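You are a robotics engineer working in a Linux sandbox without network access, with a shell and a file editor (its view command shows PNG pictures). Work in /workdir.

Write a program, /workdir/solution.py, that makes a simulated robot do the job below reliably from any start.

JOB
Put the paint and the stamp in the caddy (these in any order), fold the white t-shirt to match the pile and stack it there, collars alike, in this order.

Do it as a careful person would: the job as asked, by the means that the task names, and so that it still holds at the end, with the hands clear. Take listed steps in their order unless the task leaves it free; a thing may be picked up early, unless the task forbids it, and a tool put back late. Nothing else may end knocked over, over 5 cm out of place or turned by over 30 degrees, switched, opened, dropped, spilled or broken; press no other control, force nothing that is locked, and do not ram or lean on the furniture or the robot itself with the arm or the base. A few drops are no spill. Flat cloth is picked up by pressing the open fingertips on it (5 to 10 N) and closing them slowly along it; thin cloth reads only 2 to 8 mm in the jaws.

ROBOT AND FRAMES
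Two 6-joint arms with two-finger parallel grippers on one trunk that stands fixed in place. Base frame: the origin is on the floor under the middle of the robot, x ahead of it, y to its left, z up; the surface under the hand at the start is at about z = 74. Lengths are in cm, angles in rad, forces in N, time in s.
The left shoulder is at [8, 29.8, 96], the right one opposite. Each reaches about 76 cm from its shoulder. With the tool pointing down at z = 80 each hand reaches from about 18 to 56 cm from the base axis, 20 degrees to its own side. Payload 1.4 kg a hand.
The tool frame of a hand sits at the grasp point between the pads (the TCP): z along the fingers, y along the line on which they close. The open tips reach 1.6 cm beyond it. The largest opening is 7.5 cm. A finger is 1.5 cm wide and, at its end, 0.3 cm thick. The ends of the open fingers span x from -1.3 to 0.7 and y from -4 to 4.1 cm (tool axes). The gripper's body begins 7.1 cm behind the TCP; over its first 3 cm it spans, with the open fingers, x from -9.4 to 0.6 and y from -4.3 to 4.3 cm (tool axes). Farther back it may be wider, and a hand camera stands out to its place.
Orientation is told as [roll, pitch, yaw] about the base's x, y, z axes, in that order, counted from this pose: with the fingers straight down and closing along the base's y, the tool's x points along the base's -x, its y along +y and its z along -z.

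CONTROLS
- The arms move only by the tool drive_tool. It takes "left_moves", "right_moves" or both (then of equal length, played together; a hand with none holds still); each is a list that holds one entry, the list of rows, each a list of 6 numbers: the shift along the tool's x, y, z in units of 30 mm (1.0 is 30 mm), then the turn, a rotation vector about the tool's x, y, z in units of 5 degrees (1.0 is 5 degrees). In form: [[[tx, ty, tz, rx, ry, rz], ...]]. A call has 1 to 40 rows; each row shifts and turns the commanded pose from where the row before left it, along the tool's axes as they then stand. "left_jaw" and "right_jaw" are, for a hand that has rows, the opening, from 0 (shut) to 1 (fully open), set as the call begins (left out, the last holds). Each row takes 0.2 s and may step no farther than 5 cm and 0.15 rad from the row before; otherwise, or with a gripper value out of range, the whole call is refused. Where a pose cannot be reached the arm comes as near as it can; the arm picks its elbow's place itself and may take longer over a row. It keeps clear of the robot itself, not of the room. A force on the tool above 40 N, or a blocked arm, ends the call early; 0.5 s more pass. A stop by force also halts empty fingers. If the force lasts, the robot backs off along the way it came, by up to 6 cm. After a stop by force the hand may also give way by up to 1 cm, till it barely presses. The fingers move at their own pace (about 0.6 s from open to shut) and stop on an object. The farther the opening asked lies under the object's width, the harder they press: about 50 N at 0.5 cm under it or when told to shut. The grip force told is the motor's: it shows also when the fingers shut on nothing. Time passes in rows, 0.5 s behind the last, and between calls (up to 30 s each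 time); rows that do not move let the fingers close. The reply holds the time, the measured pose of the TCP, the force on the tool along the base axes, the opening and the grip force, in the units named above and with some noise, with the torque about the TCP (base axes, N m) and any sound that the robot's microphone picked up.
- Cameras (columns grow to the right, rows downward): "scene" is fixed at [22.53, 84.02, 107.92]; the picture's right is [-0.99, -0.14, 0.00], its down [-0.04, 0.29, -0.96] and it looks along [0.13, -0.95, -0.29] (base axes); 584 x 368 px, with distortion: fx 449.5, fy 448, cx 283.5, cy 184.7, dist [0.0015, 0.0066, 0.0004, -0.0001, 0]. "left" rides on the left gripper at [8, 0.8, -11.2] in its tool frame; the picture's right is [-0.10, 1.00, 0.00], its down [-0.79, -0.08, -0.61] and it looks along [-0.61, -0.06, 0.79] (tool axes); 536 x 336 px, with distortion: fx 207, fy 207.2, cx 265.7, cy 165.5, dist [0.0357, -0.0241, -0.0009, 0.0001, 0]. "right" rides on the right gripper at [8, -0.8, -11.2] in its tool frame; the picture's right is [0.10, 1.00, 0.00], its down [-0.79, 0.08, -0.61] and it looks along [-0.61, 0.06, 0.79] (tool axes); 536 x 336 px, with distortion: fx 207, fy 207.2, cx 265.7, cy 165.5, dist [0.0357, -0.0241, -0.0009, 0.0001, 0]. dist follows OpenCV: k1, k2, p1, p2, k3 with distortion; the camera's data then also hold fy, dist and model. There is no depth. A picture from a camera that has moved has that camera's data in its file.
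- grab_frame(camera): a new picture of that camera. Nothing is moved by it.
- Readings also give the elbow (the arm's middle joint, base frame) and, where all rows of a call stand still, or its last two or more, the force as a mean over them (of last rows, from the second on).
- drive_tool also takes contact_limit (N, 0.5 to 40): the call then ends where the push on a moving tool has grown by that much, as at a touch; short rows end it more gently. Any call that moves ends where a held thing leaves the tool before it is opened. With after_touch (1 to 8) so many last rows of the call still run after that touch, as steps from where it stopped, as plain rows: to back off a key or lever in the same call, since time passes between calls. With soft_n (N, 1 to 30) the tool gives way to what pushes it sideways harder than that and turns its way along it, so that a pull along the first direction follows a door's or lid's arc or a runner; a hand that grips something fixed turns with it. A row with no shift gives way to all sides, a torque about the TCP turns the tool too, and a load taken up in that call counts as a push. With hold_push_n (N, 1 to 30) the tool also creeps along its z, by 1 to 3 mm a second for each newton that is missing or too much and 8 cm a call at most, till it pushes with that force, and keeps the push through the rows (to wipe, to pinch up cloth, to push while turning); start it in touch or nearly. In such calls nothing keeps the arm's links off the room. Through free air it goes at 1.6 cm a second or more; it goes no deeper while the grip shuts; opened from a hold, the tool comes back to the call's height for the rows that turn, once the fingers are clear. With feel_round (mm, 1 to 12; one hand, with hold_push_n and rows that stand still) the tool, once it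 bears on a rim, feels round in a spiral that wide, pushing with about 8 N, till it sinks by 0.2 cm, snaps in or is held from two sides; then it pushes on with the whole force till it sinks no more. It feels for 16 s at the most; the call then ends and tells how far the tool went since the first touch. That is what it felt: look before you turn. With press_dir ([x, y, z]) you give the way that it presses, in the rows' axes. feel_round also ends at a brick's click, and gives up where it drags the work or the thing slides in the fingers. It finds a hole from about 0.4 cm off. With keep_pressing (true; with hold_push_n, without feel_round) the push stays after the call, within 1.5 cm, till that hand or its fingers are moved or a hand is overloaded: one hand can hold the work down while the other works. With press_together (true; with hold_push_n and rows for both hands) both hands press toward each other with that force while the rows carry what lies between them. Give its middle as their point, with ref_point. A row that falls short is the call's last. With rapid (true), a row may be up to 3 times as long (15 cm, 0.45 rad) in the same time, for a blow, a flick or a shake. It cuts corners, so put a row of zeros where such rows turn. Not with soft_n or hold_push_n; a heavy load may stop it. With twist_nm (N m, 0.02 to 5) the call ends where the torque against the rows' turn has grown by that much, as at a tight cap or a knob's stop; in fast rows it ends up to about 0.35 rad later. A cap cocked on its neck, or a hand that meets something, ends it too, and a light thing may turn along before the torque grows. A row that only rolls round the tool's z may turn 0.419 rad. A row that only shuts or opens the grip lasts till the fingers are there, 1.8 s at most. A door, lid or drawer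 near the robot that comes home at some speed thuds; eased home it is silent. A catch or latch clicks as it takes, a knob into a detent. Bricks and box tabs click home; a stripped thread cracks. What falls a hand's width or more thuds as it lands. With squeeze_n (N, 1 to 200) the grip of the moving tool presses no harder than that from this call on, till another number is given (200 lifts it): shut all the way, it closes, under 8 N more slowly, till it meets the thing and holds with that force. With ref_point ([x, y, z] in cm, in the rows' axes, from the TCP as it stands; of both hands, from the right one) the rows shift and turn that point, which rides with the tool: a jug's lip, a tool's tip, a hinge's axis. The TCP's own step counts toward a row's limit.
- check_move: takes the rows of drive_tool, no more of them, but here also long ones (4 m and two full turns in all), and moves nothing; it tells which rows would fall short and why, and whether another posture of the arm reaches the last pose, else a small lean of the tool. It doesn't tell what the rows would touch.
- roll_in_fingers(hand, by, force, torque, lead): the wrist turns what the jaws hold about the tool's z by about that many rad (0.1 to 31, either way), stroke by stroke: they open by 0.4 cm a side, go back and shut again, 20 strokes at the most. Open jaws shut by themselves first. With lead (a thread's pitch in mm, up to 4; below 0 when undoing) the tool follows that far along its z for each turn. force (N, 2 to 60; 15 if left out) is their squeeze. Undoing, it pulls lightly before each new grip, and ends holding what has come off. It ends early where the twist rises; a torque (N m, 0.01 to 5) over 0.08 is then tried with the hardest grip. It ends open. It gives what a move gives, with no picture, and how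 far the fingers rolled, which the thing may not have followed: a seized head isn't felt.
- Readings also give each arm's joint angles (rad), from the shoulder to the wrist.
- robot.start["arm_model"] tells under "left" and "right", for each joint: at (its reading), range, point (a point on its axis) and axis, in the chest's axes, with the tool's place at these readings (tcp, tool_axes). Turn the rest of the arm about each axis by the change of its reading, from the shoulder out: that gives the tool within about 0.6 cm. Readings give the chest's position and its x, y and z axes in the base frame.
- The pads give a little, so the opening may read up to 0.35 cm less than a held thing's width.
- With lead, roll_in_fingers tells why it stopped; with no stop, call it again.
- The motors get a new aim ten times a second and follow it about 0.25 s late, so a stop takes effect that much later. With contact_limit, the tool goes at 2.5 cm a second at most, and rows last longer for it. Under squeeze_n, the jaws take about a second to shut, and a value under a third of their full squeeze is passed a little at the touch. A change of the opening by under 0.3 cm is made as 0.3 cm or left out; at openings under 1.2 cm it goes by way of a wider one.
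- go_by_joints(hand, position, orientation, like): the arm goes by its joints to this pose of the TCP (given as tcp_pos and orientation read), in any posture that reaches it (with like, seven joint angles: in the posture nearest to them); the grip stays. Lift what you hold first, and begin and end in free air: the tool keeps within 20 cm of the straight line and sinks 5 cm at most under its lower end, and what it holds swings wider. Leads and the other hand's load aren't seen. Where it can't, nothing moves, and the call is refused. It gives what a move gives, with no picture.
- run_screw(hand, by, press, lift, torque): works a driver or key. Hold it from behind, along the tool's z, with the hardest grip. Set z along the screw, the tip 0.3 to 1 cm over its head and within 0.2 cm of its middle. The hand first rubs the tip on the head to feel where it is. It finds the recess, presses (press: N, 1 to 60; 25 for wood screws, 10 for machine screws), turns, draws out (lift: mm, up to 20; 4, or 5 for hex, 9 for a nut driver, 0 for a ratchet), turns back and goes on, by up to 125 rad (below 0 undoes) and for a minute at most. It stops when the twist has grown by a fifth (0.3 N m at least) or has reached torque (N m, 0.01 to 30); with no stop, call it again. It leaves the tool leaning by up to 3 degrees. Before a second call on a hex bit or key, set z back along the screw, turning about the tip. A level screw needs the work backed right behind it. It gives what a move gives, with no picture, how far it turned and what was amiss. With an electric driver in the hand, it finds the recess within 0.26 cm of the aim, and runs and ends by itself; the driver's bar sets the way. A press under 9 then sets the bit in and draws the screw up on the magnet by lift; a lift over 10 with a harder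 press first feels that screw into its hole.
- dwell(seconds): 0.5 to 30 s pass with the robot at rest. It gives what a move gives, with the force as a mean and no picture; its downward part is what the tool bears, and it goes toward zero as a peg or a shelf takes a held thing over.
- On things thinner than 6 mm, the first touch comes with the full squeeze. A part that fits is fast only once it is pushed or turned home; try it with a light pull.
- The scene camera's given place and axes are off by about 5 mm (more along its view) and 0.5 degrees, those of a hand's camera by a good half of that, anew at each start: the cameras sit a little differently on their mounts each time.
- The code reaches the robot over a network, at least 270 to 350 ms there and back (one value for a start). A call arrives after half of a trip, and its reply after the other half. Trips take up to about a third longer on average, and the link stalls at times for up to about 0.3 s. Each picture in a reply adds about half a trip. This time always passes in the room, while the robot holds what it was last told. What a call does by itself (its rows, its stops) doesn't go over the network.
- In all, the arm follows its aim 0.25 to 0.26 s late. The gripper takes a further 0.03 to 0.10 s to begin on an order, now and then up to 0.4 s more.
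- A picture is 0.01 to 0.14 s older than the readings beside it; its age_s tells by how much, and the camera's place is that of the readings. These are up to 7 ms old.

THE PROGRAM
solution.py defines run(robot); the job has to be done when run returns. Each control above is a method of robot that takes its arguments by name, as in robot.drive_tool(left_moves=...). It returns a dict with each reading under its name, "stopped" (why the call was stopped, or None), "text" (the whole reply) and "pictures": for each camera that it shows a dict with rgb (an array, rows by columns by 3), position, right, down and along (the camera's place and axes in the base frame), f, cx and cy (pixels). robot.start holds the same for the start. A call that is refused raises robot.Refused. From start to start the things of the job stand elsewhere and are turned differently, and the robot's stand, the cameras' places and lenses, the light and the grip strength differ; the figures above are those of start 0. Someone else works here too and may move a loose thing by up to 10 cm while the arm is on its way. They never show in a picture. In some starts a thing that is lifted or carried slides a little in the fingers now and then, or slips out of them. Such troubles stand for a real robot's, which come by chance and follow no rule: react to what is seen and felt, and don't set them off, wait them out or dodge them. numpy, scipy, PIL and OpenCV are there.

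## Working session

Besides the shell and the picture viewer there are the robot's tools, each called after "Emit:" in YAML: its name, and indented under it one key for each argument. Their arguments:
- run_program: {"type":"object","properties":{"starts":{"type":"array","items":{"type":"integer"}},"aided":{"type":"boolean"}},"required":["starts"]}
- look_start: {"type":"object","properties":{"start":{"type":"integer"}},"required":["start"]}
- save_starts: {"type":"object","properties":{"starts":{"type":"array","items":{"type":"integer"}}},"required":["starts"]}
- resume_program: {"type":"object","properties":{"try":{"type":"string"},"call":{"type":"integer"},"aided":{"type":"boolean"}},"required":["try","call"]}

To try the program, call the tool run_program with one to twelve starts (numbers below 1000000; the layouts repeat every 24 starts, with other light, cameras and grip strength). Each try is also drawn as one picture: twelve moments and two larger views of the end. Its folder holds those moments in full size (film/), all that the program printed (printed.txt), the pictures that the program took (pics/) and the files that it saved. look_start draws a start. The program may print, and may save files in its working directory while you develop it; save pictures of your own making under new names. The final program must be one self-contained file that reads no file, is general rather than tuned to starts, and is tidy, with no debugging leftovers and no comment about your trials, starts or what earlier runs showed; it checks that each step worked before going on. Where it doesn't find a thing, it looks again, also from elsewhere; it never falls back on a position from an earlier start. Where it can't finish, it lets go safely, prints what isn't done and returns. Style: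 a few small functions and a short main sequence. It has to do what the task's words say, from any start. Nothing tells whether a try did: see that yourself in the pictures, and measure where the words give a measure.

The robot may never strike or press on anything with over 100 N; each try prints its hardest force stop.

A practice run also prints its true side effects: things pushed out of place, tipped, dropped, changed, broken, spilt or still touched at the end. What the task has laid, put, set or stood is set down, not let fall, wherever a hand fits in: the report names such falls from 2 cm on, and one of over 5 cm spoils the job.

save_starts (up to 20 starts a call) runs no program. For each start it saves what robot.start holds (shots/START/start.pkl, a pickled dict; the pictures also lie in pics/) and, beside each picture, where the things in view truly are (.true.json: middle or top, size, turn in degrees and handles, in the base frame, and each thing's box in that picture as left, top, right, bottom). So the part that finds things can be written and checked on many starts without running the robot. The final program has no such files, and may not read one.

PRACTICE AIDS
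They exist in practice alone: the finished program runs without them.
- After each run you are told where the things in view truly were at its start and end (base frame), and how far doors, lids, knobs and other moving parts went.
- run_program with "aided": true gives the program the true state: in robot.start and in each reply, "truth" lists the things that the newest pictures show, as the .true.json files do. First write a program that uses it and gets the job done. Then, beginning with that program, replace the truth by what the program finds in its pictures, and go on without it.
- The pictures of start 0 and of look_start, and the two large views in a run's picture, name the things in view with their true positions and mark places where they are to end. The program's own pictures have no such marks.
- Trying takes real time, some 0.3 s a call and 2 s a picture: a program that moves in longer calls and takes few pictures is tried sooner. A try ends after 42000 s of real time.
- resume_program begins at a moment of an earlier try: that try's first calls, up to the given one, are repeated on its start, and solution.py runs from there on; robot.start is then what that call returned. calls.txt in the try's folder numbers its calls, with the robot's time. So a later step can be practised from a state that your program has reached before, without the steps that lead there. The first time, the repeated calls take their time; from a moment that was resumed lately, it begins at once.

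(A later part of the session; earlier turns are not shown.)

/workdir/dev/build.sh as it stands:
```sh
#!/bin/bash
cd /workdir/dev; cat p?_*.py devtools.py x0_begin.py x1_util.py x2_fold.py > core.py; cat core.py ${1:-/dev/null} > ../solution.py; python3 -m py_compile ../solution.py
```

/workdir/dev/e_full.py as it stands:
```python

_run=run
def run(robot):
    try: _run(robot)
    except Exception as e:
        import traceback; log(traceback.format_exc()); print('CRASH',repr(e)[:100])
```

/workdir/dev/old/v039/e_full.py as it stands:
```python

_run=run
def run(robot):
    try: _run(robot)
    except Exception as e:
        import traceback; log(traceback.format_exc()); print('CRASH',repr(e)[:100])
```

```bash
cd /workdir/dev; cat dry2.py | head -80; time python3 dry2.py 3 | tail -5; tail -5 /tmp/dry_start0/log.txt | cut -c1-200
```

```text
"""dry run of the whole sequence: python3 dry2.py layout"""
import sys,os,numpy as np,time,glob
os.makedirs('/tmp/dry_start0',exist_ok=True); os.chdir('/tmp/dry_start0'); open('log.txt','w')
sys.path.insert(0,'/workdir'); import solution as S
from scipy.spatial.transform import Rotation
ld=lambda p:S.load('/workdir/runs/'+p+'.pkl')
rig,views,t=ld('035_start65/o302'); sc,heap=S.load('/workdir/dev/scenes.pkl')[int(sys.argv[1])]
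class Fake:
    Refused=RuntimeError
    def __init__(s): s.start=dict(rig.now); s.now=dict(rig.now)
    def grab_frame(s,camera): return {'pictures':{camera:views[-1].lens}}
    def dwell(s,seconds): return s.now|{"text":""}
    def drive_tool(s,**k):
        n=dict(s.now); n['text']=''; n['stopped']=None
        for h in S.HANDS:
            if h+'_moves' in k:
                p=np.array(n[h+'_tcp_pos'],float); R=Rotation.from_euler('xyz',n[h+'_orientation']).as_matrix()@S.DOWN
                for r in k[h+'_moves'][0]:
                    r=np.array(r); assert np.linalg.norm(r[:3])*3<=5 and np.linalg.norm(r[3:])*np.radians(5)<=.15,r
                    p=p+R@r[:3]*3; R=R@Rotation.from_rotvec(r[3:]*5,degrees=True).as_matrix(); n['t']=round(n['t']+.2/len([g for g in S.HANDS if g+'_moves' in k]),1)
                    if S.joints(h,p,R)[1]<-0.01: n['text']='OUT OF RANGE'
                n[h+'_tcp_pos']=list(p); n[h+'_orientation']=list(Rotation.from_matrix(R@S.DOWN).as_euler('xyz'))
            if h+'_jaw' in k: n[h+'_opening']=max(0.3,7.5*k[h+'_jaw'])
        s.now=n; return n
rig.robot=S.Spy(Fake()); rig.robot.rig=rig; rig.things={}; rig.obstacles={}; rig.aim={h:rig.read(h) for h in S.HANDS}; rig.cuffs=None; rig.heap=heap[::20]; rig.table=sc.table
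for th in sc.things.values(): rig.note(th)
c=rig.things[S.CADDY]; st=rig.note(S.berth(c,S.Thing(S.STAMP,[0,0,0]),[])); rig.note(S.berth(c,S.Thing(S.PAINT,[0,0,0]),[st]))
S.Rig.look=lambda s,h:views[-1]
def sg(p,h=.5): r,v,t=ld(p); return S.Sight(r,v,t['centre'],h)
lies=[sg('035_start'+p) for p in '65/o130 65/o178 61/o285 61/o474 65/o302'.split()]+[sg('036_start85/o322')]
halves=[sg('035_start'+p,1.0) for p in('61/h332','65/h318')]; packet=sg(glob.glob('/workdir/runs/035_start65/k*.pkl')[0][14:-4],6.2)
def cyc(L): L.append(L.pop(0)); return L[-1]
def see(rig,near,height=0.5):
    s=cyc(halves) if height==1.0 else packet if height>2 else cyc(lies); rig.shirt=s.middle; return s
S.see_shirt=see; S.find_shirt=lambda rig:see(rig,0)
def loc(rig,kind,near=None): return rig.note(S.Thing(kind,[*near,rig.things[kind].yaw]))
S.locate=loc; S.see_caddy=lambda rig,e:rig.note(e); S.see_again=lambda rig,e:rig.note(e); S.take_stock=S.stow=lambda rig:None
S.Rig_=S.Rig; S.Rig=lambda robot:rig; S.Spy_=S.Spy
fl=S.fold_line; N2=[]
def fl2(sight,plan,lee):
    keep=plan.crease; plan.crease=S.Site(sight.middle-[10,0],np.pi); ok=fl(sight,plan,lee); S.log('fold_line',ok); plan.crease=keep
    N2.append(1); return plan.line(keep) if len(N2)>1 else None
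S.fold_line=fl2; S.save=lambda *a:None
ln=S.lies_neatly; N=[False,True]; S.lies_neatly=lambda rig:(ln(rig),N.pop(0))[1]
t0=time.time()
try: S.run(rig.robot._r)
finally: print(time.time()-t0)
Not done (fold_and_stack): the shirt could not be opened out
91.35661840438843
#308 t=1065.6 w=93 done/return_caddy/slide_caddy/move/play | r [57.15 -8.96 77.55] F[-9.4, -3.2, -2.2] o0.3 g0.1 
#309 t=1066.0 w=93 done/return_caddy/slide_caddy/move/play | r [57.15 -8.96 77.55] F[-9.4, -3.2, -2.2] o0.3 g0.1 
#310 t=1066.6 w=93 done/return_caddy/slide_caddy/grip/play | r [57.15 -8.96 77.55] F[-9.4, -3.2, -2.2] o2.6 g0.1 
#311 t=1067.8 w=93 done/return_caddy/slide_caddy/move/play | r [57.15 -8.96 88.55] F[-9.4, -3.2, -2.2] o2.6 g0.1 
#312 t=1070.6 w=93 travel/play | l [ 25.66  43.77 100.  ] F[1.9, -0.6, 0.9] o7.5 g0.1 | r [ 25.66 -43.77 100.  ] F[-9.4, -3.2, -2.2] o7.5 g0.1 
real	1m33.678s
user	1m30.153s
sys	0m3.743s
```

```bash
cd /workdir/dev; sed -i 's/^S.fold_line=fl2; S.save=lambda \*a:None/S.fold_line=fl2; S.save=lambda *a:None; S.follow=lambda rig,face,e:rig.note(S.Thing(S.STACK,[*e.origin,e.angle])); S.covering=(lambda c:lambda rig,s:c(rig,s) if len(N) else np.zeros((200,2)))(S.covering)/' dry2.py; time python3 dry2.py 8 | tail -5; grep -av '^#' /tmp/dry_start0/log.txt | grep -a -v '^ ' | cut -c1-150 | tail -30; grep -c 'OUT OF' /tmp/dry_start0/log.txt
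```

```text
110.91317749023438
gap 30.5 30.500478550934755
gap 34.0 34.00058866838457
gap 37.5 37.50050221577957
gap 41.0 41.00044158544279
gap 44.5 44.50053447882668
gap 48.0 48.000474960840016
gap 51.5 51.500428030522706
gap 55.0 55.000514859960404
LIE 5 area 1362.5 face True flaw 0.42 cuffs False waist (array([ 43.65, -10.37]), np.float64(0.01), np.float64(3.3073196411132812))
TRUTH o368 [[33.8, 13.2, 75.2], [35.9, -16.2, 74.2], [63.1, -16.9, 77.6], [67.2, 21.8, 75.0]] [58.9, -2.6, 74.2] 0.71 78.3 area 1362.5 {}
PLAN side 1 held -1 collar 1 pile [ 40. -18.] crease [24. 20.] 3.141592653589793 [  5.2   3.4   4.9   3.  182. ]
HALVED [33.53  2.9 ] 3.483837897209184 depths [31.54 35.31 -0.   29.71] sleeves [20.56  7.78] middle -6.3 print [-14.99   0.  ] flaws [ 4.84  4.39 -1.
fold_line None
TRUTH h378 [[33.8, 13.2, 75.2], [35.9, -16.2, 74.2], [63.1, -16.9, 77.6], [67.2, 21.8, 75.0]] [58.9, -2.6, 74.2] 0.71 78.3 area 799.0 {}
plan_slide (np.float64(0.34), np.float64(0.76), 'right', array([ 44.31, -47.33,  79.87]), array([ 0.19,  0.05, -0.98]), array([ 39.27, -12.7 ,  79.87]
fold pinch
FILM ([[33.8, 13.2, 75.2], [35.9, -16.2, 74.2], [63.1, -16.9, 77.6], [67.2, 21.8, 75.0]], [58.9, -2.6, 74.2], 78.3)
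PACKET [-13.76  12.49  -7.93  13.41] size [26.25 21.34] out [0.97 0.91] print [ 0.8  -1.71] area 415.9375 pile [ 40. -18.] 6.038099243770249
TRUTH k397 [[33.8, 13.2, 75.2], [35.9, -16.2, 74.2], [63.1, -16.9, 77.6], [67.2, 21.8, 75.0]] [58.9, -2.6, 74.2] 0.71 78.3 area 415.9375 {}
FILM ([[33.8, 13.2, 75.2], [35.9, -16.2, 74.2], [63.1, -16.9, 77.6], [67.2, 21.8, 75.0]], [58.9, -2.6, 74.2], 78.3)
stack [-4.72 32.45] 0.0 rubbing [0.] gain 59.16122492127943 -4.0
push 0.13 right [38.35 -8.1 ] 616 8.0 [-0.07 -0.29 -0.96]
stack [-4.49 24.15] 0.45 rubbing [0.] gain 43.32749237444877 -2.0
push 0.29 right [ 36.42 -17.7 ] 642 8.0 [ 0.06 -0.29 -0.96]
stack [-1.78 16.54] 0.67 rubbing [0.] gain 32.158446764826174 2.0
push 0.18 right [ 40.95 -24.71] 654 8.0 [ 0.12 -0.27 -0.96]
stack [0.51 8.79] 0.45 rubbing [0.] gain 10.861360578559939 4.0
push 0.2 right [ 47.3  -31.84] 642 8.0 [ 0.06 -0.29 -0.96]
stack [-0.07  0.5 ] 0.0 rubbing [0.] gain -0.2603230512080081 0.0
plan_slide (np.float64(0.33), np.float64(0.53), 'left', array([51.2 , 46.88, 77.47]), array([ 0.17, -0.11, -0.98]), array([46.18, 13.57, 77.47]), arra
18
real	1m53.565s
user	1m49.396s
sys	0m4.359s
```

```bash
cd /workdir/dev; cat p3_rig.py p4_survey.py; grep -n "STACK" p?_*.py
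```

```text
# ---------------------------------------------------------------- moving

# Balls (x, y, z, radius) that cover the parts of an arm, each in the axes of its part.
LINKS = [np.linspace([0, 0, 6, 5.2], [0, 0, 28, 5.2], 5),
         np.vstack([np.linspace([-7.5, 0, 2.5, 4.6], [0.8, 0, 24, 4.0], 7)]
                   + [np.linspace([-4.8, y, 1.2, 2.7], [-2.1, y / 4, 11.3, 2.7], 4) for y in (-8, 8)]),
         np.array([(0, -1.1, 1, 4), (0, 1.1, 1, 4), (-6.3, 0, 5, 3.4), (-6.7, 0, 7.8, 3.4)])]
PALM = np.array([(-4.4, 0, z, 3.1) for z in (-19.6, -15.5, -11.5)] + [(8.4, 0, -12, 1.8), (4, 0, -12.5, 1.3)]
                + [(x, y, -6.9, 1.5) for x in (-8.2, -1.6) for y in (-5.1, -1.7, 1.7, 5.1)])
FINGER = np.array([(-0.2, 0.3, 1.2, 0.9), (-1.8, 0.4, -1.2, 1.3), (-4.5, 0.8, -3.3, 1.3), (-7.8, 1.2, -5.2, 1.2),
                   (-0.4, 1.4, -4.6, 1.4)])


def arm_balls(hand, pose, opening):
    """The balls of an arm at a pose: those of its links, of its palm, and last those of its fingers."""
    q = joints(hand, *pose)[0]
    finger = FINGER + [0, opening / 2, 0, 0]
    frames = [turn(UP * q[0]) @ turn([0, angle, 0]) for angle in (q[1], q[1] + q[2], q[1:4].sum() + KINK)] + [pose[1]]
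    parts = LINKS + [np.vstack([PALM, finger, finger * [1, -1, 1, 1]])]
    return np.vstack([np.column_stack([origin + balls[:, :3] @ axes.T, balls[:, 3]])
                      for origin, axes, balls in zip([*chain(hand, q)[0][:3], pose[0]], frames, parts)])


class Rig:
    """The robot, steered by world poses: pairs of a TCP and the tool's axes."""

    def __init__(self, robot):
        self.robot, self.now = robot, robot.start
        self.error = {h: np.zeros(len(ERROR_SIZE)) for h in HANDS}
        self.cast = {h: np.zeros(2) for h in HANDS}
        self.aim = {h: self.read(h) for h in HANDS}
        self.table, self.things, self.obstacles = None, {}, {}
        self.heap, self.shirt, self.cuffs = None, None, None
        self.mounts = {h: View(self, h, robot.start["pictures"][h]).mount[0] for h in HANDS}

    def note(self, thing):
        self.things[thing.kind], self.obstacles[thing.kind.name] = thing, thing.posts()
        return thing

    @contextmanager
    def ignoring(self, *names):
        """Leave some obstacles out of account for a while."""
        hidden = {name: self.obstacles.pop(name) for name in names if name in self.obstacles}
        try:
            yield
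        finally:
            self.obstacles = hidden | self.obstacles

    @contextmanager
    def minding(self, cloth, height):
        """Count places that the shirt covers as an obstacle for a while."""
        self.obstacles["shirt"] = np.array([(*xy, 1.5, height) for xy in cloth])
        try:
            yield
        finally:
            del self.obstacles["shirt"]

    def read(self, hand):
        R = Rotation.from_euler("xyz", self.now[hand + "_orientation"]).as_matrix() @ DOWN
        return np.array(self.now[hand + "_tcp_pos"], float), R

    def pose(self, hand):
        return corrected(hand, self.read(hand), self.error[hand])

    def opening(self, hand):
        return self.now[hand + "_opening"]

    def as_read(self, hand, pose):
        p, R = pose
        for _ in range(3):
            q, Q = corrected(hand, (p, R), self.error[hand])
            p, R = p + pose[0] - q, pose[1] @ Q.T @ R
        return p, R

    def stance(self, hand, pose, opening):
        """The arm's balls at a pose, and its room: above zero where it's clear of its shelf, the table and the things."""
        p, R = corrected(hand, pose, self.error[hand])
        read = 2 * pose[0] - p, pose[1] @ R.T @ pose[1]
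        room, balls = joints(hand, *read)[1], arm_balls(hand, read, opening)
        lower = balls[len(LINKS[0]):]
        gaps = np.linalg.norm(np.maximum(np.abs(lower[:, :3]) - [16.6, 43.7, 87], 0), axis=1)
        xy, height = (lower[:, :2] + pose[0][:2] - read[0][:2]), lower[:, 2] + pose[0][2] - read[0][2] - TABLE
        gaps = np.minimum(gaps, np.where((lower[:, :3] - read[0]) @ read[1][:, 2] < -4, height - 0.5, np.inf))
        for posts in self.obstacles.values():
            aside = np.maximum(cdist(xy, posts[:, :2]) - posts[:, 2], 0)
            gaps = np.minimum(gaps, np.hypot(aside, np.maximum(height[:, None] - posts[:, 3], 0)).min(1) - 0.5)
        return min(room, (gaps - lower[:, 3] - 0.5).min() / 10), balls

    def room(self, hand, pose, opening=4.5):
        return self.stance(hand, pose, opening)[0]

    def look(self, hand):
        """A picture, taken again if the arm had not yet come to rest."""
        for _ in range(3):
            view = View(self, hand, self.robot.grab_frame(camera=hand)["pictures"][hand])
            if np.linalg.norm(view.mount[0] - self.mounts[hand]) < 0.3:
                break
            self.now = self.robot.dwell(seconds=0.5)
        return view

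    def play(self, paths, **options):
        """One call of the robot, with a row for each read pose."""
        for hand, path in paths.items():
            rows = [np.r_[R.T @ (q - p) / 3, Rotation.from_matrix(R.T @ Q).as_rotvec(degrees=True) / 5].tolist()
                    for (p, R), (q, Q) in zip([self.aim[hand]] + path, path)]
            options[hand + "_moves"], self.aim[hand] = [rows], path[-1]
        self.now = self.robot.drive_tool(**options)

    def drive(self, paths, jaws=None, pressing=False, **options):
        """Play lists of read poses; tell whether they ran to their end.  A row that an arm nearly reaches is passed over."""
        count = max(map(len, paths.values()))
        paths = {h: path + path[-1:] * (count - len(path)) for h, path in paths.items()}
        options.update({h + "_jaw": float(np.clip(width / 7.5, 0, 1)) for h, width in (jaws or {}).items()})
        for _ in range(count // 40 + 7):
            self.play({h: path[:40] for h, path in paths.items()}, **options)
            whole = not self.now["stopped"] and "out of reach" not in self.now["text"]
            for hand in paths:
                if not whole:
                    self.aim[hand] = self.read(hand)
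                elif not pressing:
                    self.aim[hand] = between(self.aim[hand], self.read(hand), 0.4)
            near = re.search(r"\(row (\d+):[^)]*short by [0-2]\.", self.now["text"])
            paths = {h: path[int(near[1]) if near else 40:] for h, path in paths.items()}
            if self.now["stopped"] or not (whole or near) or not all(paths.values()):
                return whole
            rows = max(rows_for(self.aim[h], path[0], 4.8, 0.145) for h, path in paths.items())
            paths = {h: [between(self.aim[h], path[0], i / rows) for i in range(1, rows)] + path for h, path in paths.items()}
        return False

    def move(self, goals, step=3.0, swing=0.12, hold=0, **options):
        """Take hands in step through their lists of world poses, along straight lines."""
        legs = {h: [self.aim[h]] + [self.as_read(h, pose) for pose in poses] for h, poses in goals.items()}
        paths = {h: [] for h in goals}
        for k in range(min(map(len, legs.values())) - 1):
            rows = max(rows_for(leg[k], leg[k + 1], step, swing) for leg in legs.values())
            for hand, leg in legs.items():
                paths[hand] += [between(leg[k], leg[k + 1], (i + 1) / rows) for i in range(rows)]
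        return self.drive({h: path + path[-1:] * hold for h, path in paths.items()}, **options)

    def raised(self, hand, pose, z):
        """A pose straight above another, leaning outward as far as the arm needs for it."""
        p = np.array([*pose[0][:2], z])
        axis = np.r_[-perp(way(azimuth(hand, p))), 0]
        poses = {lean: (p, turn(axis * lean) @ pose[1]) for lean in np.arange(0, 0.9, 0.05)}
        return poses[max(poses, key=lambda lean: min(joints(hand, *self.as_read(hand, poses[lean]))[1], 0.09) - 0.05 * lean)]

    def way_to(self, hand, goal):
        """Rows that take a hand to a pose by its joints, over whatever stands on the table."""
        ends = self.pose(hand), goal
        far = np.linalg.norm((ends[0][0] - goal[0])[:2]) > 3
        stops = [self.raised(hand, end, TABLE + 13) for end in ends if far and end[0][2] < TABLE + 12.5] + [goal]
        stops = [self.aim[hand]] + [self.as_read(hand, stop) for stop in stops]
        return sum((by_joints(hand, a, b) for a, b in zip(stops, stops[1:])), [])

    def travel(self, goals, **options):
        """Take empty hands to world poses; one that can't go on draws back toward its own side and tries again."""
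        for _ in range(3):
            paths = {h: self.way_to(h, goal) for h, goal in goals.items()}
            if len(paths) == 2:
                in_turn = [{h: paths[h], other(h): [self.aim[other(h)]] * len(paths[h]) + paths[other(h)]} for h in HANDS]
                paths = min([paths] + in_turn, key=crowding)
            self.drive(paths, **options)
            stuck = {h: self.aim[h] for h in goals if f"{h} hand out of reach" in self.now["text"]}
            if not stuck:
                return
            self.drive({h: [(p + 4 * unit(BASE[h] + [36, 0, -4] - p), R)] for h, (p, R) in stuck.items()})

    def settle(self, goals, within=0.25):
        """Make up for what friction holds the hands back by."""
        for _ in range(2):
            off = {h: [goal] for h, goal in goals.items() if np.linalg.norm(self.pose(h)[0] - goal[0]) > within}
            if not off:
                return
            self.aim.update({h: self.read(h) for h in off})
            self.move(off)

    def grip(self, jaws, rows=3, **options):
        return self.drive({h: [self.aim[h]] * rows for h in jaws}, jaws, pressing=True, **options)


def gaps_between(left, right):
    """The gap between the two arms, for each set of balls of the left one and each of the right."""
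    left, right = np.array(left), np.array(right)
    spans = cdist(left[..., :3].reshape(-1, 3), right[..., :3].reshape(-1, 3)).reshape(left.shape[:2] + right.shape[:2])
    return (spans - left[0, :, 3, None, None] - right[0, :, 3]).min((1, 3))


def apart(poses, opening=7.5):
    return gaps_between(*[[arm_balls(h, poses[h], opening)] for h in HANDS])[0, 0]


def crowding(paths):
    """By how much, summed over the rows of two paths, the arms come nearer to each other than is comfortable."""
    return sum(max(0, 7 - apart({h: path[min(k, len(path) - 1)] for h, path in paths.items()})) ** 4
               for k in range(max(map(len, paths.values()))))


def choose(rig, options, opening):
    """From each hand's list of (cost, pose): the poses that are best together, and the least room they leave."""
    rooms, costs, balls, poses = [], [], [], []
    for hand in sorted(options):
        found = [(*rig.stance(hand, pose, opening), cost, pose) for cost, pose in options[hand]]
        found = sorted(found, key=lambda o: o[2] - min(o[0], 0.1))[:50]
        for column, values in zip((rooms, balls, costs, poses), zip(*found)):
            column.append(values)
    rooms, costs = list(np.meshgrid(*rooms, indexing="ij")), np.meshgrid(*costs, indexing="ij")
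    if len(options) == 2:
        rooms.append((gaps_between(*balls) - 1) / 35)
    worth = np.minimum(rooms, 0.1).sum(0) + 3 * np.minimum(rooms, 0.02).sum(0) - np.sum(costs, 0)
    best = np.unravel_index(np.argmax(worth), worth.shape)
    return {h: found[k] for h, found, k in zip(sorted(options), poses, best)}, np.min(rooms, 0)[best]


def between(a, b, share):
    spin = Rotation.from_matrix(a[1].T @ b[1]).as_rotvec()
    return a[0] + share * (b[0] - a[0]), a[1] @ turn(share * spin)


def rows_for(a, b, step, swing):
    angle = Rotation.from_matrix(a[1].T @ b[1]).magnitude()
    return max(1, int(np.ceil(max(np.linalg.norm(b[0] - a[0]) / step, angle / swing))))


def by_joints(hand, a, b):
    """Rows from one pose to another along which the joints turn evenly."""
    qa, qb = joints(hand, *a)[0], joints(hand, *b)[0]
    if rows_for(a, b, 20, 0.5) == 1:
        rows = rows_for(a, b, 4, 0.14)
        return [between(a, b, (i + 1) / rows) for i in range(rows)]
    for rows in range(rows_for(a, b, 4.5, 0.14), 100):
        path = [a] + [(p[-1], R) for p, R in (chain(hand, q) for q in np.linspace(qa, qb, rows + 1)[1:-1])] + [b]
        path = [(np.array([*p[:2], max(p[2], min(a[0][2], b[0][2]))]), R) for p, R in path]
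        counts = [rows_for(s, t, 4.8, 0.145) for s, t in zip(path, path[1:])]
        if max(counts[1:-1], default=1) == 1:
            break
    return [between(s, t, (i + 1) / count) for s, t, count in zip(path, path[1:], counts) for i in range(count)]


def outlook(hand, swing, radius, height, yaw=0.0, tilt=0.0):
    """A pose given round an arm's base, in degrees that count toward the robot's middle."""
    swing, yaw = np.radians([swing, swing + yaw]) * (1 if hand == "right" else -1)
    return at(BASE[hand][:2] + radius * way(swing), height), attitude(yaw, np.radians(tilt), swing)


def vantage(rig, hand, xy, distance=32.0, twist=0.0):
    """The pose from which a hand's camera looks most steeply down on a place, or None."""
    bearing = azimuth(hand, xy)
    for tilt in np.arange(-0.3, 1.0, 0.08):
        for share in (1.0, 0.85):
            R = attitude(bearing + twist, tilt, bearing)
            p = at(xy, 0) - R @ (distance * share * np.array([-0.29, 0, 0.96]) + [8, 0, -11.2])
            if p[2] > TABLE + 12.5 and rig.room(hand, (p, R), 7.5) > 0.09:
                return p, R
    return None


def nearer(xy):
    return "left" if xy[1] > 0 else "right"


def parked(hand):
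    return outlook(hand, -35, 24, 26)


# ---------------------------------------------------------------- the first look round

TOUR = [(-10, 30, 27, 0, 0), (5, 44, 19, -55, 3), (20, 57, 17, 0, 30), (30, 45, 15, 65, 5),
        (35, 30, 27, 0, 0), (52, 50, 15, -30, 12), (55, 36, 25, -65, 0), (45, 33, 16, 20, -15)]
WIDE_TOUR = [(-30, 43, 20, 50, 2), (-45, 30, 27, 0, 0), (-80, 34, 25, 0, 0)]


def tour(rig):
    """Pictures of the whole table, from both hands."""
    views = []
    rig.travel({h: parked(h) for h in HANDS}, jaws={h: 7.5 for h in HANDS})
    for hand in HANDS:
        for stop in TOUR[::-1] + WIDE_TOUR if hand == "right" else TOUR:
            rig.travel({hand: outlook(hand, *stop)})
            views.append(rig.look(hand))
        rig.travel({hand: parked(hand)})
    return views


def survey(rig):
    """Look the table over and calibrate both arms on these pictures."""
    for widest in (5.5, 8.0, 11.0):
        views = tour(rig)
        rig.cast = {h: colour_cast([v for v in views if v.hand == h]) for h in HANDS}
        calibrate(rig, views, widest)
        if calibrate(rig, views, 2.5) < 0.6:
            return views
    raise Failed("the arms could not be calibrated")
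p5_things.py:28:STACK = Kind("pile", yellow, np.vstack([PILE.hull, rounded_box(10.8, 9.5, 2, 5.8)]), 9.5, 8.0)
pa_move.py:189:            return rig.note(Thing(STACK, max(fits)[1:]))
```

```bash
cd /workdir/dev; ./build.sh e_full.py; mkdir -p old/v040; cp p?_*.py old/v040/
```

```text
(no output)
```

Emit:
run_program:
  starts: [170,171,173,175,189,190,180,186,174,178,182,188]
  aided: true

```text
start 170: the program ran to its end; ended at 756 s after 346 calls; force stops 0; side effects: none; picture: runs/040_start170/film.png
truly, at the start (base frame, cm): paint middle [37.5, 4.6, 78.7], turned -96.0 degrees; caddy top [43.0, 23.5, 74.4], turned -90.0 degrees; stamp middle [45.0, 13.7, 77.1], turned 136.0 degrees; white t-shirt middle [48.2, -16.4, 76.2], its own corners (two of the hem, then the upper outer ends) [[42.9, -18.1, 74.3], [48.7, -15.9, 74.2], [50.6, -23.0, 74.1], [45.4, -4.5, 74.2]], the middle of its top edge [53.2, -13.6, 74.2], 22% lying open; caddy middle [43.0, 23.5, 75.7], turned -90.0 degrees
truly, at the end (base frame, cm): paint middle [45.7, 23.1, 79.1], turned -68.0 degrees; caddy top [42.5, 24.0, 74.4], turned -89.0 degrees; stamp middle [39.6, 23.5, 77.5], turned 148.0 degrees; white t-shirt middle [47.9, -43.8, 79.5], its own corners (two of the hem, then the upper outer ends) [[53.1, -42.4, 78.7], [56.7, -44.7, 78.6], [49.0, -44.4, 79.7], [50.4, -47.4, 78.2]], the middle of its top edge [59.1, -39.6, 78.3], 28% lying open; folded yellow t-shirt middle [48.5, -43.0, 77.1], turned -66.0 degrees; folded yellow t-shirt middle [49.2, -42.0, 75.0], turned -68.0 degrees; caddy middle [42.5, 24.0, 75.7], turned -89.0 degrees

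start 171: the program ran to its end; ended at 1439 s after 647 calls; force stops 0; side effects: none; picture: runs/040_start171/film.png
truly, at the start (base frame, cm): paint middle [25.0, -18.2, 78.7], turned 130.0 degrees; caddy top [61.2, -6.7, 74.4], turned -135.0 degrees; stamp middle [37.1, -11.1, 77.1], turned -105.0 degrees; white t-shirt middle [31.0, -41.6, 76.2], its own corners (two of the hem, then the upper outer ends) [[26.4, -38.5, 74.3], [31.7, -41.6, 74.2], [27.5, -47.6, 74.1], [38.5, -31.8, 74.2]], the middle of its top edge [36.4, -43.6, 74.2], 22% lying open; folded yellow t-shirt middle [5.5, -54.9, 77.1], turned -158.0 degrees; folded yellow t-shirt middle [6.4, -55.2, 75.0], turned -160.0 degrees; caddy middle [61.2, -6.7, 75.7], turned -135.0 degrees
truly, at the end (base frame, cm): paint middle [64.1, -7.9, 79.1], turned 26.0 degrees; caddy top [62.3, -3.4, 74.4], turned -145.0 degrees; stamp middle [60.8, -1.4, 77.5], turned -86.0 degrees; white t-shirt middle [58.9, -20.9, 75.1], its own corners (two of the hem, then the upper outer ends) [[36.8, -7.9, 74.5], [45.9, -36.8, 74.8], [67.5, -38.9, 76.5], [64.1, -11.7, 77.1]], the middle of its top edge [60.6, -17.4, 76.4], 59% lying open; folded yellow t-shirt middle [5.6, -56.9, 77.1], turned -154.0 degrees; folded yellow t-shirt middle [6.4, -57.3, 75.0], turned -156.0 degrees
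Not done (fold_and_stack): out of wall time

start 173: the program ran to its end; ended at 871 s after 400 calls; force stops 0; side effects: none; picture: runs/040_start173/film.png
truly, at the start (base frame, cm): paint middle [58.7, -29.8, 78.7], turned -118.0 degrees; caddy top [50.7, -20.2, 74.4], turned -131.0 degrees; stamp middle [48.9, -4.5, 77.1], turned 37.0 degrees; white t-shirt middle [28.9, -30.5, 76.2], its own corners (two of the hem, then the upper outer ends) [[23.5, -29.3, 74.3], [29.6, -30.3, 74.2], [27.8, -37.4, 74.1], [32.4, -18.7, 74.2]], the middle of its top edge [34.7, -30.5, 74.2], 22% lying open; caddy middle [50.7, -20.2, 75.7], turned -131.0 degrees; folded yellow t-shirt middle [6.5, -51.1, 77.1], turned -128.0 degrees; folded yellow t-shirt middle [8.0, -51.3, 75.0], turned -131.0 degrees
truly, at the end (base frame, cm): paint middle [53.6, -22.5, 79.1], turned -139.0 degrees; caddy top [50.4, -20.5, 74.4], turned -132.0 degrees; stamp middle [48.2, -19.1, 77.5], turned 20.0 degrees; white t-shirt middle [4.9, -54.4, 79.5], its own corners (two of the hem, then the upper outer ends) [[12.9, -53.6, 78.9], [8.4, -62.8, 78.5], [8.3, -59.4, 79.1], [9.3, -57.6, 78.5]], the middle of its top edge [15.6, -57.2, 78.3], 29% lying open; folded yellow t-shirt middle [5.8, -55.1, 77.1], turned -102.0 degrees; folded yellow t-shirt middle [6.6, -55.0, 75.0], turned -104.0 degrees; caddy middle [50.4, -20.5, 75.7], turned -132.0 degrees

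start 175: the program ran to its end; ended at 1248 s after 582 calls; force stops 0; side effects: dot tee is still touched; picture: runs/040_start175/film.png
truly, at the start (base frame, cm): paint middle [33.0, -22.5, 78.7], turned -42.0 degrees; caddy top [65.9, -27.4, 74.4], turned -27.0 degrees; stamp middle [49.2, -17.6, 77.1], turned -179.0 degrees; white t-shirt middle [34.8, -37.2, 76.2], its own corners (two of the hem, then the upper outer ends) [[29.3, -36.6, 74.3], [35.4, -37.0, 74.2], [34.4, -44.2, 74.1], [37.0, -25.1, 74.2]], the middle of its top edge [40.5, -36.6, 74.2], 22% lying open; folded yellow t-shirt middle [18.8, -47.7, 77.1], turned -149.0 degrees; folded yellow t-shirt middle [19.4, -48.4, 75.0], turned -152.0 degrees; caddy middle [65.9, -27.4, 75.7], turned -27.0 degrees
truly, at the end (base frame, cm): paint middle [68.7, -24.9, 79.1], turned 5.0 degrees; caddy top [65.7, -27.6, 74.4], turned -30.0 degrees; stamp middle [65.4, -30.2, 77.5], turned -163.0 degrees; white t-shirt middle [20.6, -49.4, 79.7], its own corners (two of the hem, then the upper outer ends) [[21.5, -56.2, 78.3], [15.3, -56.6, 78.7], [20.6, -56.0, 79.4], [18.2, -51.9, 78.3]], the middle of its top edge [25.3, -60.4, 78.3], 26% lying open; folded yellow t-shirt middle [20.0, -51.6, 77.1], turned -160.0 degrees; folded yellow t-shirt middle [20.4, -52.4, 75.0], turned -156.0 degrees

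start 189: the program ran to its end; ended at 1041 s after 471 calls; force stops 0; side effects: none; picture: runs/040_start189/film.png
truly, at the start (base frame, cm): paint middle [31.0, -26.2, 78.7], turned -114.0 degrees; caddy top [59.3, -25.6, 74.4], turned -36.0 degrees; stamp middle [44.4, -7.5, 77.1], turned -173.0 degrees; white t-shirt middle [29.5, -40.7, 76.2], its own corners (two of the hem, then the upper outer ends) [[24.3, -39.0, 74.3], [30.2, -40.6, 74.2], [27.7, -47.5, 74.1], [34.2, -29.4, 74.2]], the middle of its top edge [35.3, -41.3, 74.2], 22% lying open; folded yellow t-shirt middle [9.7, -64.1, 77.1], turned -127.0 degrees; caddy middle [59.3, -25.6, 75.7], turned -36.0 degrees; folded yellow t-shirt middle [11.3, -64.2, 75.0], turned -130.0 degrees
truly, at the end (base frame, cm): paint middle [61.5, -23.7, 79.1], turned -171.0 degrees; caddy top [58.8, -25.8, 74.4], turned -37.0 degrees; stamp middle [57.2, -28.4, 77.5], turned 161.0 degrees; white t-shirt middle [10.4, -63.4, 79.6], its own corners (two of the hem, then the upper outer ends) [[13.3, -70.2, 78.3], [9.2, -73.8, 78.3], [9.0, -65.4, 80.8], [10.0, -68.0, 78.3]], the middle of its top edge [16.9, -73.1, 78.3], 27% lying open; folded yellow t-shirt middle [11.2, -64.5, 77.1], turned -142.0 degrees; folded yellow t-shirt middle [11.5, -65.6, 75.0], turned -145.0 degrees; caddy middle [58.8, -25.8, 75.7], turned -37.0 degrees

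start 190: the program ran to its end; ended at 1473 s after 642 calls; force stops 0; side effects: none; picture: runs/040_start190/film.png
truly, at the start (base frame, cm): paint middle [53.1, -24.9, 78.7], turned 130.0 degrees; caddy top [42.4, -6.9, 74.4], turned 48.0 degrees; stamp middle [46.7, -27.4, 77.1], turned 51.0 degrees; white t-shirt middle [32.2, -40.0, 76.2], its own corners (two of the hem, then the upper outer ends) [[27.2, -37.6, 74.3], [32.9, -40.0, 74.2], [29.5, -46.5, 74.1], [38.3, -29.3, 74.2]], the middle of its top edge [37.8, -41.3, 74.2], 22% lying open; caddy middle [42.4, -6.9, 75.7], turned 48.0 degrees; folded yellow t-shirt middle [15.1, -57.6, 77.1], turned -129.0 degrees; folded yellow t-shirt middle [16.6, -57.8, 75.0], turned -131.0 degrees
truly, at the end (base frame, cm): paint middle [45.3, -8.9, 79.1], turned 126.0 degrees; caddy top [42.0, -7.4, 74.4], turned 47.0 degrees; stamp middle [39.7, -5.9, 77.5], turned 55.0 degrees; white t-shirt middle [13.3, -57.3, 79.5], its own corners (two of the hem, then the upper outer ends) [[19.8, -60.6, 78.3], [13.8, -67.3, 78.7], [15.1, -62.6, 79.5], [14.7, -62.1, 78.2]], the middle of its top edge [23.6, -63.3, 78.3], 29% lying open; folded yellow t-shirt middle [14.5, -58.2, 77.1], turned -123.0 degrees; folded yellow t-shirt middle [16.1, -58.2, 75.0], turned -125.0 degrees

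start 180: the program ran to its end; ended at 888 s after 395 calls; force stops 0; side effects: none; picture: runs/040_start180/film.png
truly, at the start (base frame, cm): paint middle [65.0, 15.7, 78.7], turned -5.0 degrees; caddy top [43.0, 38.5, 74.4], turned -90.0 degrees; stamp middle [36.9, 18.7, 77.1], turned -9.0 degrees; white t-shirt middle [44.1, -4.0, 76.2], its own corners (two of the hem, then the upper outer ends) [[39.3, -6.8, 74.3], [44.4, -3.4, 74.2], [48.0, -9.8, 74.1], [38.5, 7.0, 74.2]], the middle of its top edge [48.3, 0.0, 74.2], 22% lying open; caddy middle [43.0, 38.5, 75.7], turned -90.0 degrees; folded yellow t-shirt middle [38.4, -27.7, 77.1], turned -110.0 degrees; folded yellow t-shirt middle [39.3, -27.4, 75.0], turned -113.0 degrees
truly, at the end (base frame, cm): paint middle [46.3, 37.5, 79.1], turned 19.0 degrees; caddy top [43.0, 38.5, 74.4], turned -90.0 degrees; stamp middle [40.4, 38.1, 77.5], turned 25.0 degrees; white t-shirt middle [35.5, -28.0, 79.7], its own corners (two of the hem, then the upper outer ends) [[41.6, -32.0, 78.3], [42.7, -33.4, 78.5], [34.5, -29.1, 80.1], [36.7, -29.7, 78.2]], the middle of its top edge [46.9, -29.1, 78.3], 27% lying open; folded yellow t-shirt middle [36.9, -27.3, 77.1], turned -95.0 degrees; caddy middle [43.0, 38.5, 75.7], turned -90.0 degrees; folded yellow t-shirt middle [38.0, -27.4, 75.0], turned -97.0 degrees

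start 186: the program ran to its end; ended at 730 s after 336 calls; force stops 0; side effects: tee pile was pushed out of place; picture: runs/040_start186/film.png
truly, at the start (base frame, cm): paint middle [23.2, 18.1, 78.7], turned 2.0 degrees; caddy top [41.9, 23.6, 74.4], turned -175.0 degrees; stamp middle [27.4, 25.4, 77.1], turned -175.0 degrees; white t-shirt middle [37.0, -1.7, 76.2], its own corners (two of the hem, then the upper outer ends) [[32.0, -4.1, 74.3], [37.4, -1.1, 74.2], [40.3, -7.8, 74.1], [32.4, 9.7, 74.2]], the middle of its top edge [41.5, 1.9, 74.2], 22% lying open; caddy middle [41.9, 23.6, 75.7], turned -175.0 degrees; folded yellow t-shirt middle [46.9, -21.7, 77.1], turned -106.0 degrees; folded yellow t-shirt middle [47.8, -21.6, 75.0], turned -109.0 degrees
truly, at the end (base frame, cm): paint middle [42.2, 19.9, 79.1], turned -35.0 degrees; caddy top [41.4, 23.6, 74.4], turned -175.0 degrees; stamp middle [40.6, 26.1, 77.5], turned -168.0 degrees; white t-shirt middle [44.1, -21.0, 79.7], its own corners (two of the hem, then the upper outer ends) [[53.1, -21.4, 78.3], [48.6, -28.9, 79.4], [47.6, -23.2, 79.5], [49.0, -25.2, 78.3]], the middle of its top edge [54.1, -23.8, 78.3], 27% lying open; caddy middle [41.4, 23.6, 75.7], turned -175.0 degrees; folded yellow t-shirt middle [45.0, -20.7, 77.1], turned -109.0 degrees; folded yellow t-shirt middle [48.3, -16.2, 75.0], turned -96.0 degrees

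start 174: the program ran to its end; ended at 823 s after 380 calls; force stops 0; side effects: none; picture: runs/040_start174/film.png
truly, at the start (base frame, cm): paint middle [34.8, 4.7, 78.7], turned -72.0 degrees; caddy top [31.2, 16.9, 74.4], turned 125.0 degrees; stamp middle [48.7, -0.8, 77.1], turned 130.0 degrees; white t-shirt middle [45.6, -20.8, 76.2], its own corners (two of the hem, then the upper outer ends) [[40.5, -23.1, 74.3], [46.0, -20.2, 74.2], [48.9, -27.0, 74.1], [41.2, -9.3, 74.2]], the middle of its top edge [50.2, -17.3, 74.2], 22% lying open; caddy middle [31.2, 16.9, 75.7], turned 125.0 degrees
truly, at the end (base frame, cm): paint middle [33.2, 20.3, 79.1], turned 19.0 degrees; caddy top [30.9, 17.4, 74.4], turned 126.0 degrees; stamp middle [29.1, 15.8, 77.5], turned 164.0 degrees; white t-shirt middle [34.7, -50.5, 79.6], its own corners (two of the hem, then the upper outer ends) [[41.6, -48.9, 78.3], [42.7, -51.7, 78.3], [35.7, -51.3, 80.7], [36.6, -54.5, 78.3]], the middle of its top edge [45.8, -48.3, 78.3], 27% lying open; folded yellow t-shirt middle [36.0, -50.0, 77.1], turned -73.0 degrees; folded yellow t-shirt middle [37.0, -49.0, 75.0], turned -74.0 degrees; caddy middle [30.9, 17.4, 75.7], turned 126.0 degrees

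start 178: the program ran to its end; ended at 1175 s after 517 calls; force stops 0; side effects: none; picture: runs/040_start178/film.png
truly, at the start (base frame, cm): paint middle [46.1, 4.1, 78.7], turned 53.0 degrees; caddy top [54.2, 16.9, 74.4], turned -145.0 degrees; stamp middle [34.5, 0.4, 77.1], turned -133.0 degrees; white t-shirt middle [43.8, -21.8, 76.2], its own corners (two of the hem, then the upper outer ends) [[38.3, -22.2, 74.3], [44.4, -21.4, 74.2], [44.7, -28.7, 74.1], [43.8, -9.5, 74.2]], the middle of its top edge [49.3, -20.2, 74.2], 22% lying open; caddy middle [54.2, 16.9, 75.7], turned -145.0 degrees; folded yellow t-shirt middle [34.2, -44.8, 77.1], turned -83.0 degrees; folded yellow t-shirt middle [35.4, -43.9, 75.0], turned -85.0 degrees
truly, at the end (base frame, cm): paint middle [55.0, 13.9, 79.1], turned 40.0 degrees; caddy top [53.8, 17.2, 74.4], turned -146.0 degrees; stamp middle [51.8, 19.3, 77.5], turned -99.0 degrees; white t-shirt middle [34.5, -41.7, 79.6], its own corners (two of the hem, then the upper outer ends) [[41.3, -40.9, 78.3], [41.4, -43.9, 78.5], [35.4, -40.4, 79.2], [35.2, -45.2, 78.2]], the middle of its top edge [43.7, -41.4, 78.3], 27% lying open; folded yellow t-shirt middle [35.5, -41.7, 77.1], turned -83.0 degrees; folded yellow t-shirt middle [36.8, -40.8, 75.0], turned -84.0 degrees

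start 182: the program ran to its end; ended at 860 s after 397 calls; force stops 0; side effects: none; picture: runs/040_start182/film.png
truly, at the start (base frame, cm): paint middle [50.2, 8.3, 78.7], turned 102.0 degrees; caddy top [47.5, 24.8, 74.4], turned 100.0 degrees; stamp middle [25.5, 17.0, 77.1], turned -102.0 degrees; white t-shirt middle [35.5, -8.0, 76.2], its own corners (two of the hem, then the upper outer ends) [[30.1, -9.3, 74.3], [36.0, -7.6, 74.2], [37.4, -14.8, 74.1], [33.5, 4.1, 74.2]], the middle of its top edge [40.7, -5.5, 74.2], 22% lying open; caddy middle [47.5, 24.8, 75.7], turned 100.0 degrees
truly, at the end (base frame, cm): paint middle [50.1, 24.8, 79.1], turned 122.0 degrees; caddy top [46.7, 25.3, 74.4], turned 100.0 degrees; stamp middle [44.1, 24.3, 77.5], turned -76.0 degrees; white t-shirt middle [38.4, -53.3, 79.6], its own corners (two of the hem, then the upper outer ends) [[44.3, -51.1, 78.3], [45.7, -55.1, 78.9], [40.2, -52.6, 80.3], [41.1, -56.2, 78.3]], the middle of its top edge [50.5, -49.1, 78.3], 28% lying open; folded yellow t-shirt middle [40.1, -52.7, 77.1], turned -72.0 degrees; folded yellow t-shirt middle [41.1, -51.6, 75.0], turned -74.0 degrees; caddy middle [46.7, 25.3, 75.7], turned 100.0 degrees

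start 188: the program ran to its end; ended at 823 s after 391 calls; force stops 0; side effects: none; picture: runs/040_start188/film.png
truly, at the start (base frame, cm): paint middle [54.1, 24.9, 78.7], turned -90.0 degrees; caddy top [32.6, 29.1, 74.4], turned 80.0 degrees; stamp middle [29.6, 18.5, 77.1], turned -141.0 degrees; white t-shirt middle [43.7, -2.8, 76.2], its own corners (two of the hem, then the upper outer ends) [[38.6, -4.9, 74.3], [44.2, -2.3, 74.2], [46.7, -9.2, 74.1], [39.8, 8.8, 74.2]], the middle of its top edge [48.5, 0.5, 74.2], 22% lying open; caddy middle [32.6, 29.1, 75.7], turned 80.0 degrees; folded yellow t-shirt middle [28.5, -36.3, 77.1], turned -85.0 degrees; folded yellow t-shirt middle [29.7, -35.5, 75.0], turned -88.0 degrees
truly, at the end (base frame, cm): paint middle [35.6, 27.6, 79.1], turned -88.0 degrees; caddy top [32.5, 29.2, 74.4], turned 81.0 degrees; stamp middle [29.5, 29.2, 77.5], turned -117.0 degrees; white t-shirt middle [28.2, -36.5, 79.5], its own corners (two of the hem, then the upper outer ends) [[33.9, -36.3, 78.3], [35.5, -42.7, 78.8], [32.2, -35.5, 80.2], [28.4, -39.8, 78.3]], the middle of its top edge [40.0, -36.0, 78.5], 28% lying open; folded yellow t-shirt middle [28.8, -35.7, 77.1], turned -89.0 degrees; caddy middle [32.5, 29.2, 75.7], turned 81.0 degrees
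```

```bash
cd /workdir/runs; for d in 040_start*; do echo "== $d" $(grep -a '^#' $d/log.txt | tail -1 | cut -d' ' -f1-3); grep -a -E '^(MISSED|PLAN|PACKET|HALVED)' $d/log.txt | cut -c1-190; done
```

```text
== 040_start170 #346 t=756.2 w=4873
PLAN side 1 held -1 collar 1 pile [ 42. -18.] crease [30. 18.] 3.316125578789226 [  3.9   1.5   3.3   9.  264. ]
HALVED [29.23 17.44] 3.293839746703986 depths [22.59 23.15 20.03 20.42] sleeves [21.3  19.55] middle 0.1 print [-9.53  0.  ] flaws [ 0.64  0.2   0.14  0.06 -0.02] area 783.875
PACKET [-10.51  11.18  -9.47   8.96] size [21.7  18.43] out [0.88 0.75] print [-1.74  0.51] area 387.5625 pile [ 41.01 -18.26] 6.652426208477648
== 040_start171 #647 t=1438.4 w=10192
PLAN side 1 held -1 collar -1 pile [ 40. -40.] crease [44. -8.] 3.141592653589793 [ 5.9  4.9  1.5 16.  32. ]
HALVED [42.74 -8.33] 3.129355502217754 depths [21.85 22.68 20.16 20.11] sleeves [20.78 19.74] middle -0.7 print [-9.42 -0.  ] flaws [ 0.55 -0.03  0.51  0.43 -0.12] area 774.4375
PACKET [-11.45   9.57  -9.21   9.6 ] size [21.02 18.81] out [1.6 0.3] print [-0.91 -0.09] area 383.625 pile [ 39.77 -39.99] 5.367495022716398
MISSED the left hand fell short
== 040_start173 #400 t=870.4 w=4966
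PLAN side 1 held -1 collar -1 pile [ 40. -28.] crease [46.  0.] 2.9670597283903604 [  8.    7.4   0.3  22.  179. ]
HALVED [45.74 -0.28] 2.9796011737965324 depths [21.71 21.79 19.31 19.43] sleeves [20.56 19.97] middle 0.0 print [-8.67 -0.  ] flaws [ 0.02 -0.11  0.15  0.01 -0.23] area 745.1875
PACKET [-11.09   9.8   -9.26  10.65] size [20.89 19.91] out [1.45 1.19] print [-1.36 -0.5 ] area 398.3125 pile [ 39.7  -30.04] 6.18774629548914
== 040_start174 #380 t=823.0 w=5210
PLAN side 1 held -1 collar 1 pile [ 40. -18.] crease [30. 18.] 3.316125578789226 [  4.7   1.3   5.1   9.  288. ]
HALVED [29.27 17.39] 3.316939724202261 depths [21.99 22.33 19.8  20.25] sleeves [21.47 20.41] middle -0.1 print [-8.75 -0.  ] flaws [ 0.04  0.17  0.04  0.04 -0.46] area 788.0
PACKET [-10.47  10.24  -8.86   9.08] size [20.71 17.94] out [0.91 1.03] print [-1.94 -0.14] area 370.8125 pile [ 39.1  -17.75] 0.17755926822176737
== 040_start175 #582 t=1247.9 w=9745
PLAN side 1 held -1 collar -1 pile [ 40. -40.] crease [ 46. -10.] 3.141592653589793 [ 5.1  8.6 -0.3 22.  22. ]
HALVED [ 44.87 -12.88] 3.164375646865436 depths [20.99 21.29 19.12 20.93] sleeves [19.3  18.21] middle -2.2 print [-8.08  0.  ] flaws [ 0.47 -0.06  0.23  1.3   0.65] area 711.875
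PLAN side 1 held -1 collar -1 pile [ 40. -40.] crease [ 46. -10.] 3.141592653589793 [ 5.1  8.5 -0.3 22.  28. ]
HALVED [ 44.86 -11.49] 3.1644456328414265 depths [25.99 27.05 23.87 25.16] sleeves [18.6  20.17] middle -1.7 print [-13.14  -0.  ] flaws [3.42 0.38 0.26 1.   0.45] area 896.75
PLAN side 1 held -1 collar -1 pile [ 40. -40.] crease [ 46. -10.] 3.141592653589793 [ 5.1  8.6 -0.3 22.  25. ]
HALVED [ 44.91 -11.22] 3.1505590894204722 depths [21.78 22.9  19.73 20.2 ] sleeves [20.59 19.67] middle -1.1 print [-9.32 -0.  ] flaws [ 0.48  0.17  0.5   0.64 -0.09] area 741.9375
PACKET [-11.49  10.09  -8.86   9.62] size [21.58 18.48] out [1.25 1.02] print [-1.83  0.21] area 393.625 pile [ 39.52 -41.24] 5.527187113179847
== 040_start178 #517 t=1174.8 w=7811
PLAN side 1 held -1 collar 1 pile [ 40. -18.] crease [30. 16.] 3.316125578789226 [  4.    1.    3.8   6.  202. ]
HALVED [29.35 14.92] 3.305229177043836 depths [22.19 22.91 20.06 20.47] sleeves [20.31 18.07] middle -0.9 print [-9.16 -0.  ] flaws [0.35 0.28 0.16 0.54 0.72] area 737.8125
PACKET [-10.04  10.54  -9.67   8.04] size [20.58 17.71] out [1.7  0.96] print [-1.49  0.82] area 366.625 pile [ 39.08 -18.64] -0.05083028354341124
PLAN side 1 held -1 collar 1 pile [ 38. -18.] crease [32. 16.] 3.316125578789226 [  4.1   0.9   4.7   5.  187. ]
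HALVED [31.23 15.68] 3.3357838143896243 depths [22.47 22.38 20.43 20.55] sleeves [20.94 20.93] middle 0.0 print [-9.16  0.  ] flaws [ 0.36  0.01  0.05  0.02 -0.71] area 794.875
PACKET [-10.63  10.24  -8.88   9.57] size [20.87 18.45] out [1.53 1.01] print [-0.92 -0.31] area 374.8125 pile [ 37.13 -18.9 ] -0.07787438591780915
== 040_start180 #395 t=887.8 w=6549
PLAN side 1 held -1 collar 1 pile [ 38. -20.] crease [42. 10.] 3.141592653589793 [ 3.8  2.2  2.9  1.  80. ]
HALVED [40.7  10.38] 3.174180218364764 depths [23.1  23.53 20.68 21.21] sleeves [20.63 22.34] middle 0.1 print [-10.07   0.  ] flaws [ 1.05  0.1   0.16  0.03 -0.57] area 815.875
PLAN side 1 held -1 collar 1 pile [ 38. -20.] crease [42. 10.] 3.141592653589793 [ 3.8  2.2  2.9  1.  82. ]
HALVED [41.34 10.03] 3.178530219132458 depths [21.42 21.44 19.73 19.88] sleeves [20.82 22.41] middle -0.2 print [-8.26  0.  ] flaws [ 0.34 -0.07  0.08  0.1  -0.66] area 785.1875
PACKET [-10.44  10.5   -9.42   9.59] size [20.94 19.01] out [1.19 0.48] print [-2.03 -0.25] area 381.0 pile [ 37.49 -19.51] 5.9233198637260704
== 040_start182 #397 t=859.8 w=5823
PLAN side 1 held -1 collar 1 pile [ 40. -18.] crease [30. 18.] 3.316125578789226 [  4.8   1.3   5.   10.  280. ]
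HALVED [28.84 17.83] 3.3160888649118325 depths [22.92 22.26 20.48 19.6 ] sleeves [20.92 21.2 ] middle 0.3 print [-9.11 -0.  ] flaws [ 0.32  0.31  0.09  0.18 -0.71] area 781.0
PACKET [-10.92  11.13  -8.8    9.85] size [22.04 18.65] out [0.68 0.58] print [-1.38 -0.42] area 395.125 pile [ 39.88 -18.57] 6.470367571278884
== 040_start186 #336 t=729.6 w=4789
PLAN side 1 held -1 collar -1 pile [ 48. -10.] crease [32. 30.] 2.792526803190927 [ 2.6  0.9  4.3 18.  95. ]
HALVED [31.37 30.74] 2.7822571184341807 depths [22.54 22.27 19.96 19.22] sleeves [20.33 21.36] middle 0.2 print [-8.91 -0.  ] flaws [ 0.16  0.2  -0.03  0.14 -0.42] area 775.9375
PACKET [-11.64   9.75  -9.22  10.85] size [21.38 20.07] out [0.74 1.32] print [-1.78  0.66] area 400.75 pile [47.8  -9.63] 5.991957956306687
== 040_start188 #391 t=823.2 w=5778
PLAN side 1 held -1 collar 1 pile [ 40. -16.] crease [30. 18.] 3.316125578789226 [  3.6   1.2   4.3   3.  205. ]
HALVED [28.93 17.96] 3.296032886483357 depths [22.66 22.47 21.07 20.28] sleeves [20.6  19.86] middle 0.2 print [-9.36 -0.  ] flaws [ 0.51 -0.    0.11  0.15 -0.18] area 786.0625
PACKET [-10.54  11.17  -9.36   9.4 ] size [21.71 18.76] out [0.77 0.79] print [-1.75  0.02] area 394.4375 pile [ 39.64 -17.51] 6.413365076855103
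== 040_start189 #471 t=1040.8 w=6878
PLAN side 1 held -1 collar -1 pile [ 40. -32.] crease [46. -8.] 3.141592653589793 [11.6 10.3 -2.  55.  76. ]
HALVED [45.7  -9.07] 3.178084353128746 depths [22.07 21.58 19.88 20.25] sleeves [20.54 19.45] middle -0.8 print [-8.31  0.  ] flaws [0.3  0.29 0.02 0.45 0.03] area 759.3125
PACKET [-11.68  10.4   -8.65   9.94] size [22.08 18.59] out [0.93 1.21] print [-1.58 -0.38] area 389.625 pile [ 39.6 -32.7] 5.635957660982126
== 040_start190 #642 t=1473.1 w=9913
MISSED the left hand fell short
MISSED the left hand fell short
PLAN side 1 held -1 collar -1 pile [ 40. -28.] crease [46.  0.] 2.9670597283903604 [  7.8   7.9   0.4  35.  191. ]
HALVED [45.36 -0.81] 2.9672765288443452 depths [21.96 22.66 19.83 20.72] sleeves [20.55 19.46] middle -0.3 print [-8.85  0.  ] flaws [0.12 0.32 0.11 0.15 0.02] area 767.6875
PACKET [-11.    10.31  -9.03  10.56] size [21.31 19.58] out [1.17 1.56] print [-2.1  -0.36] area 401.875 pile [ 40.62 -30.38] 6.1801994852019195
```

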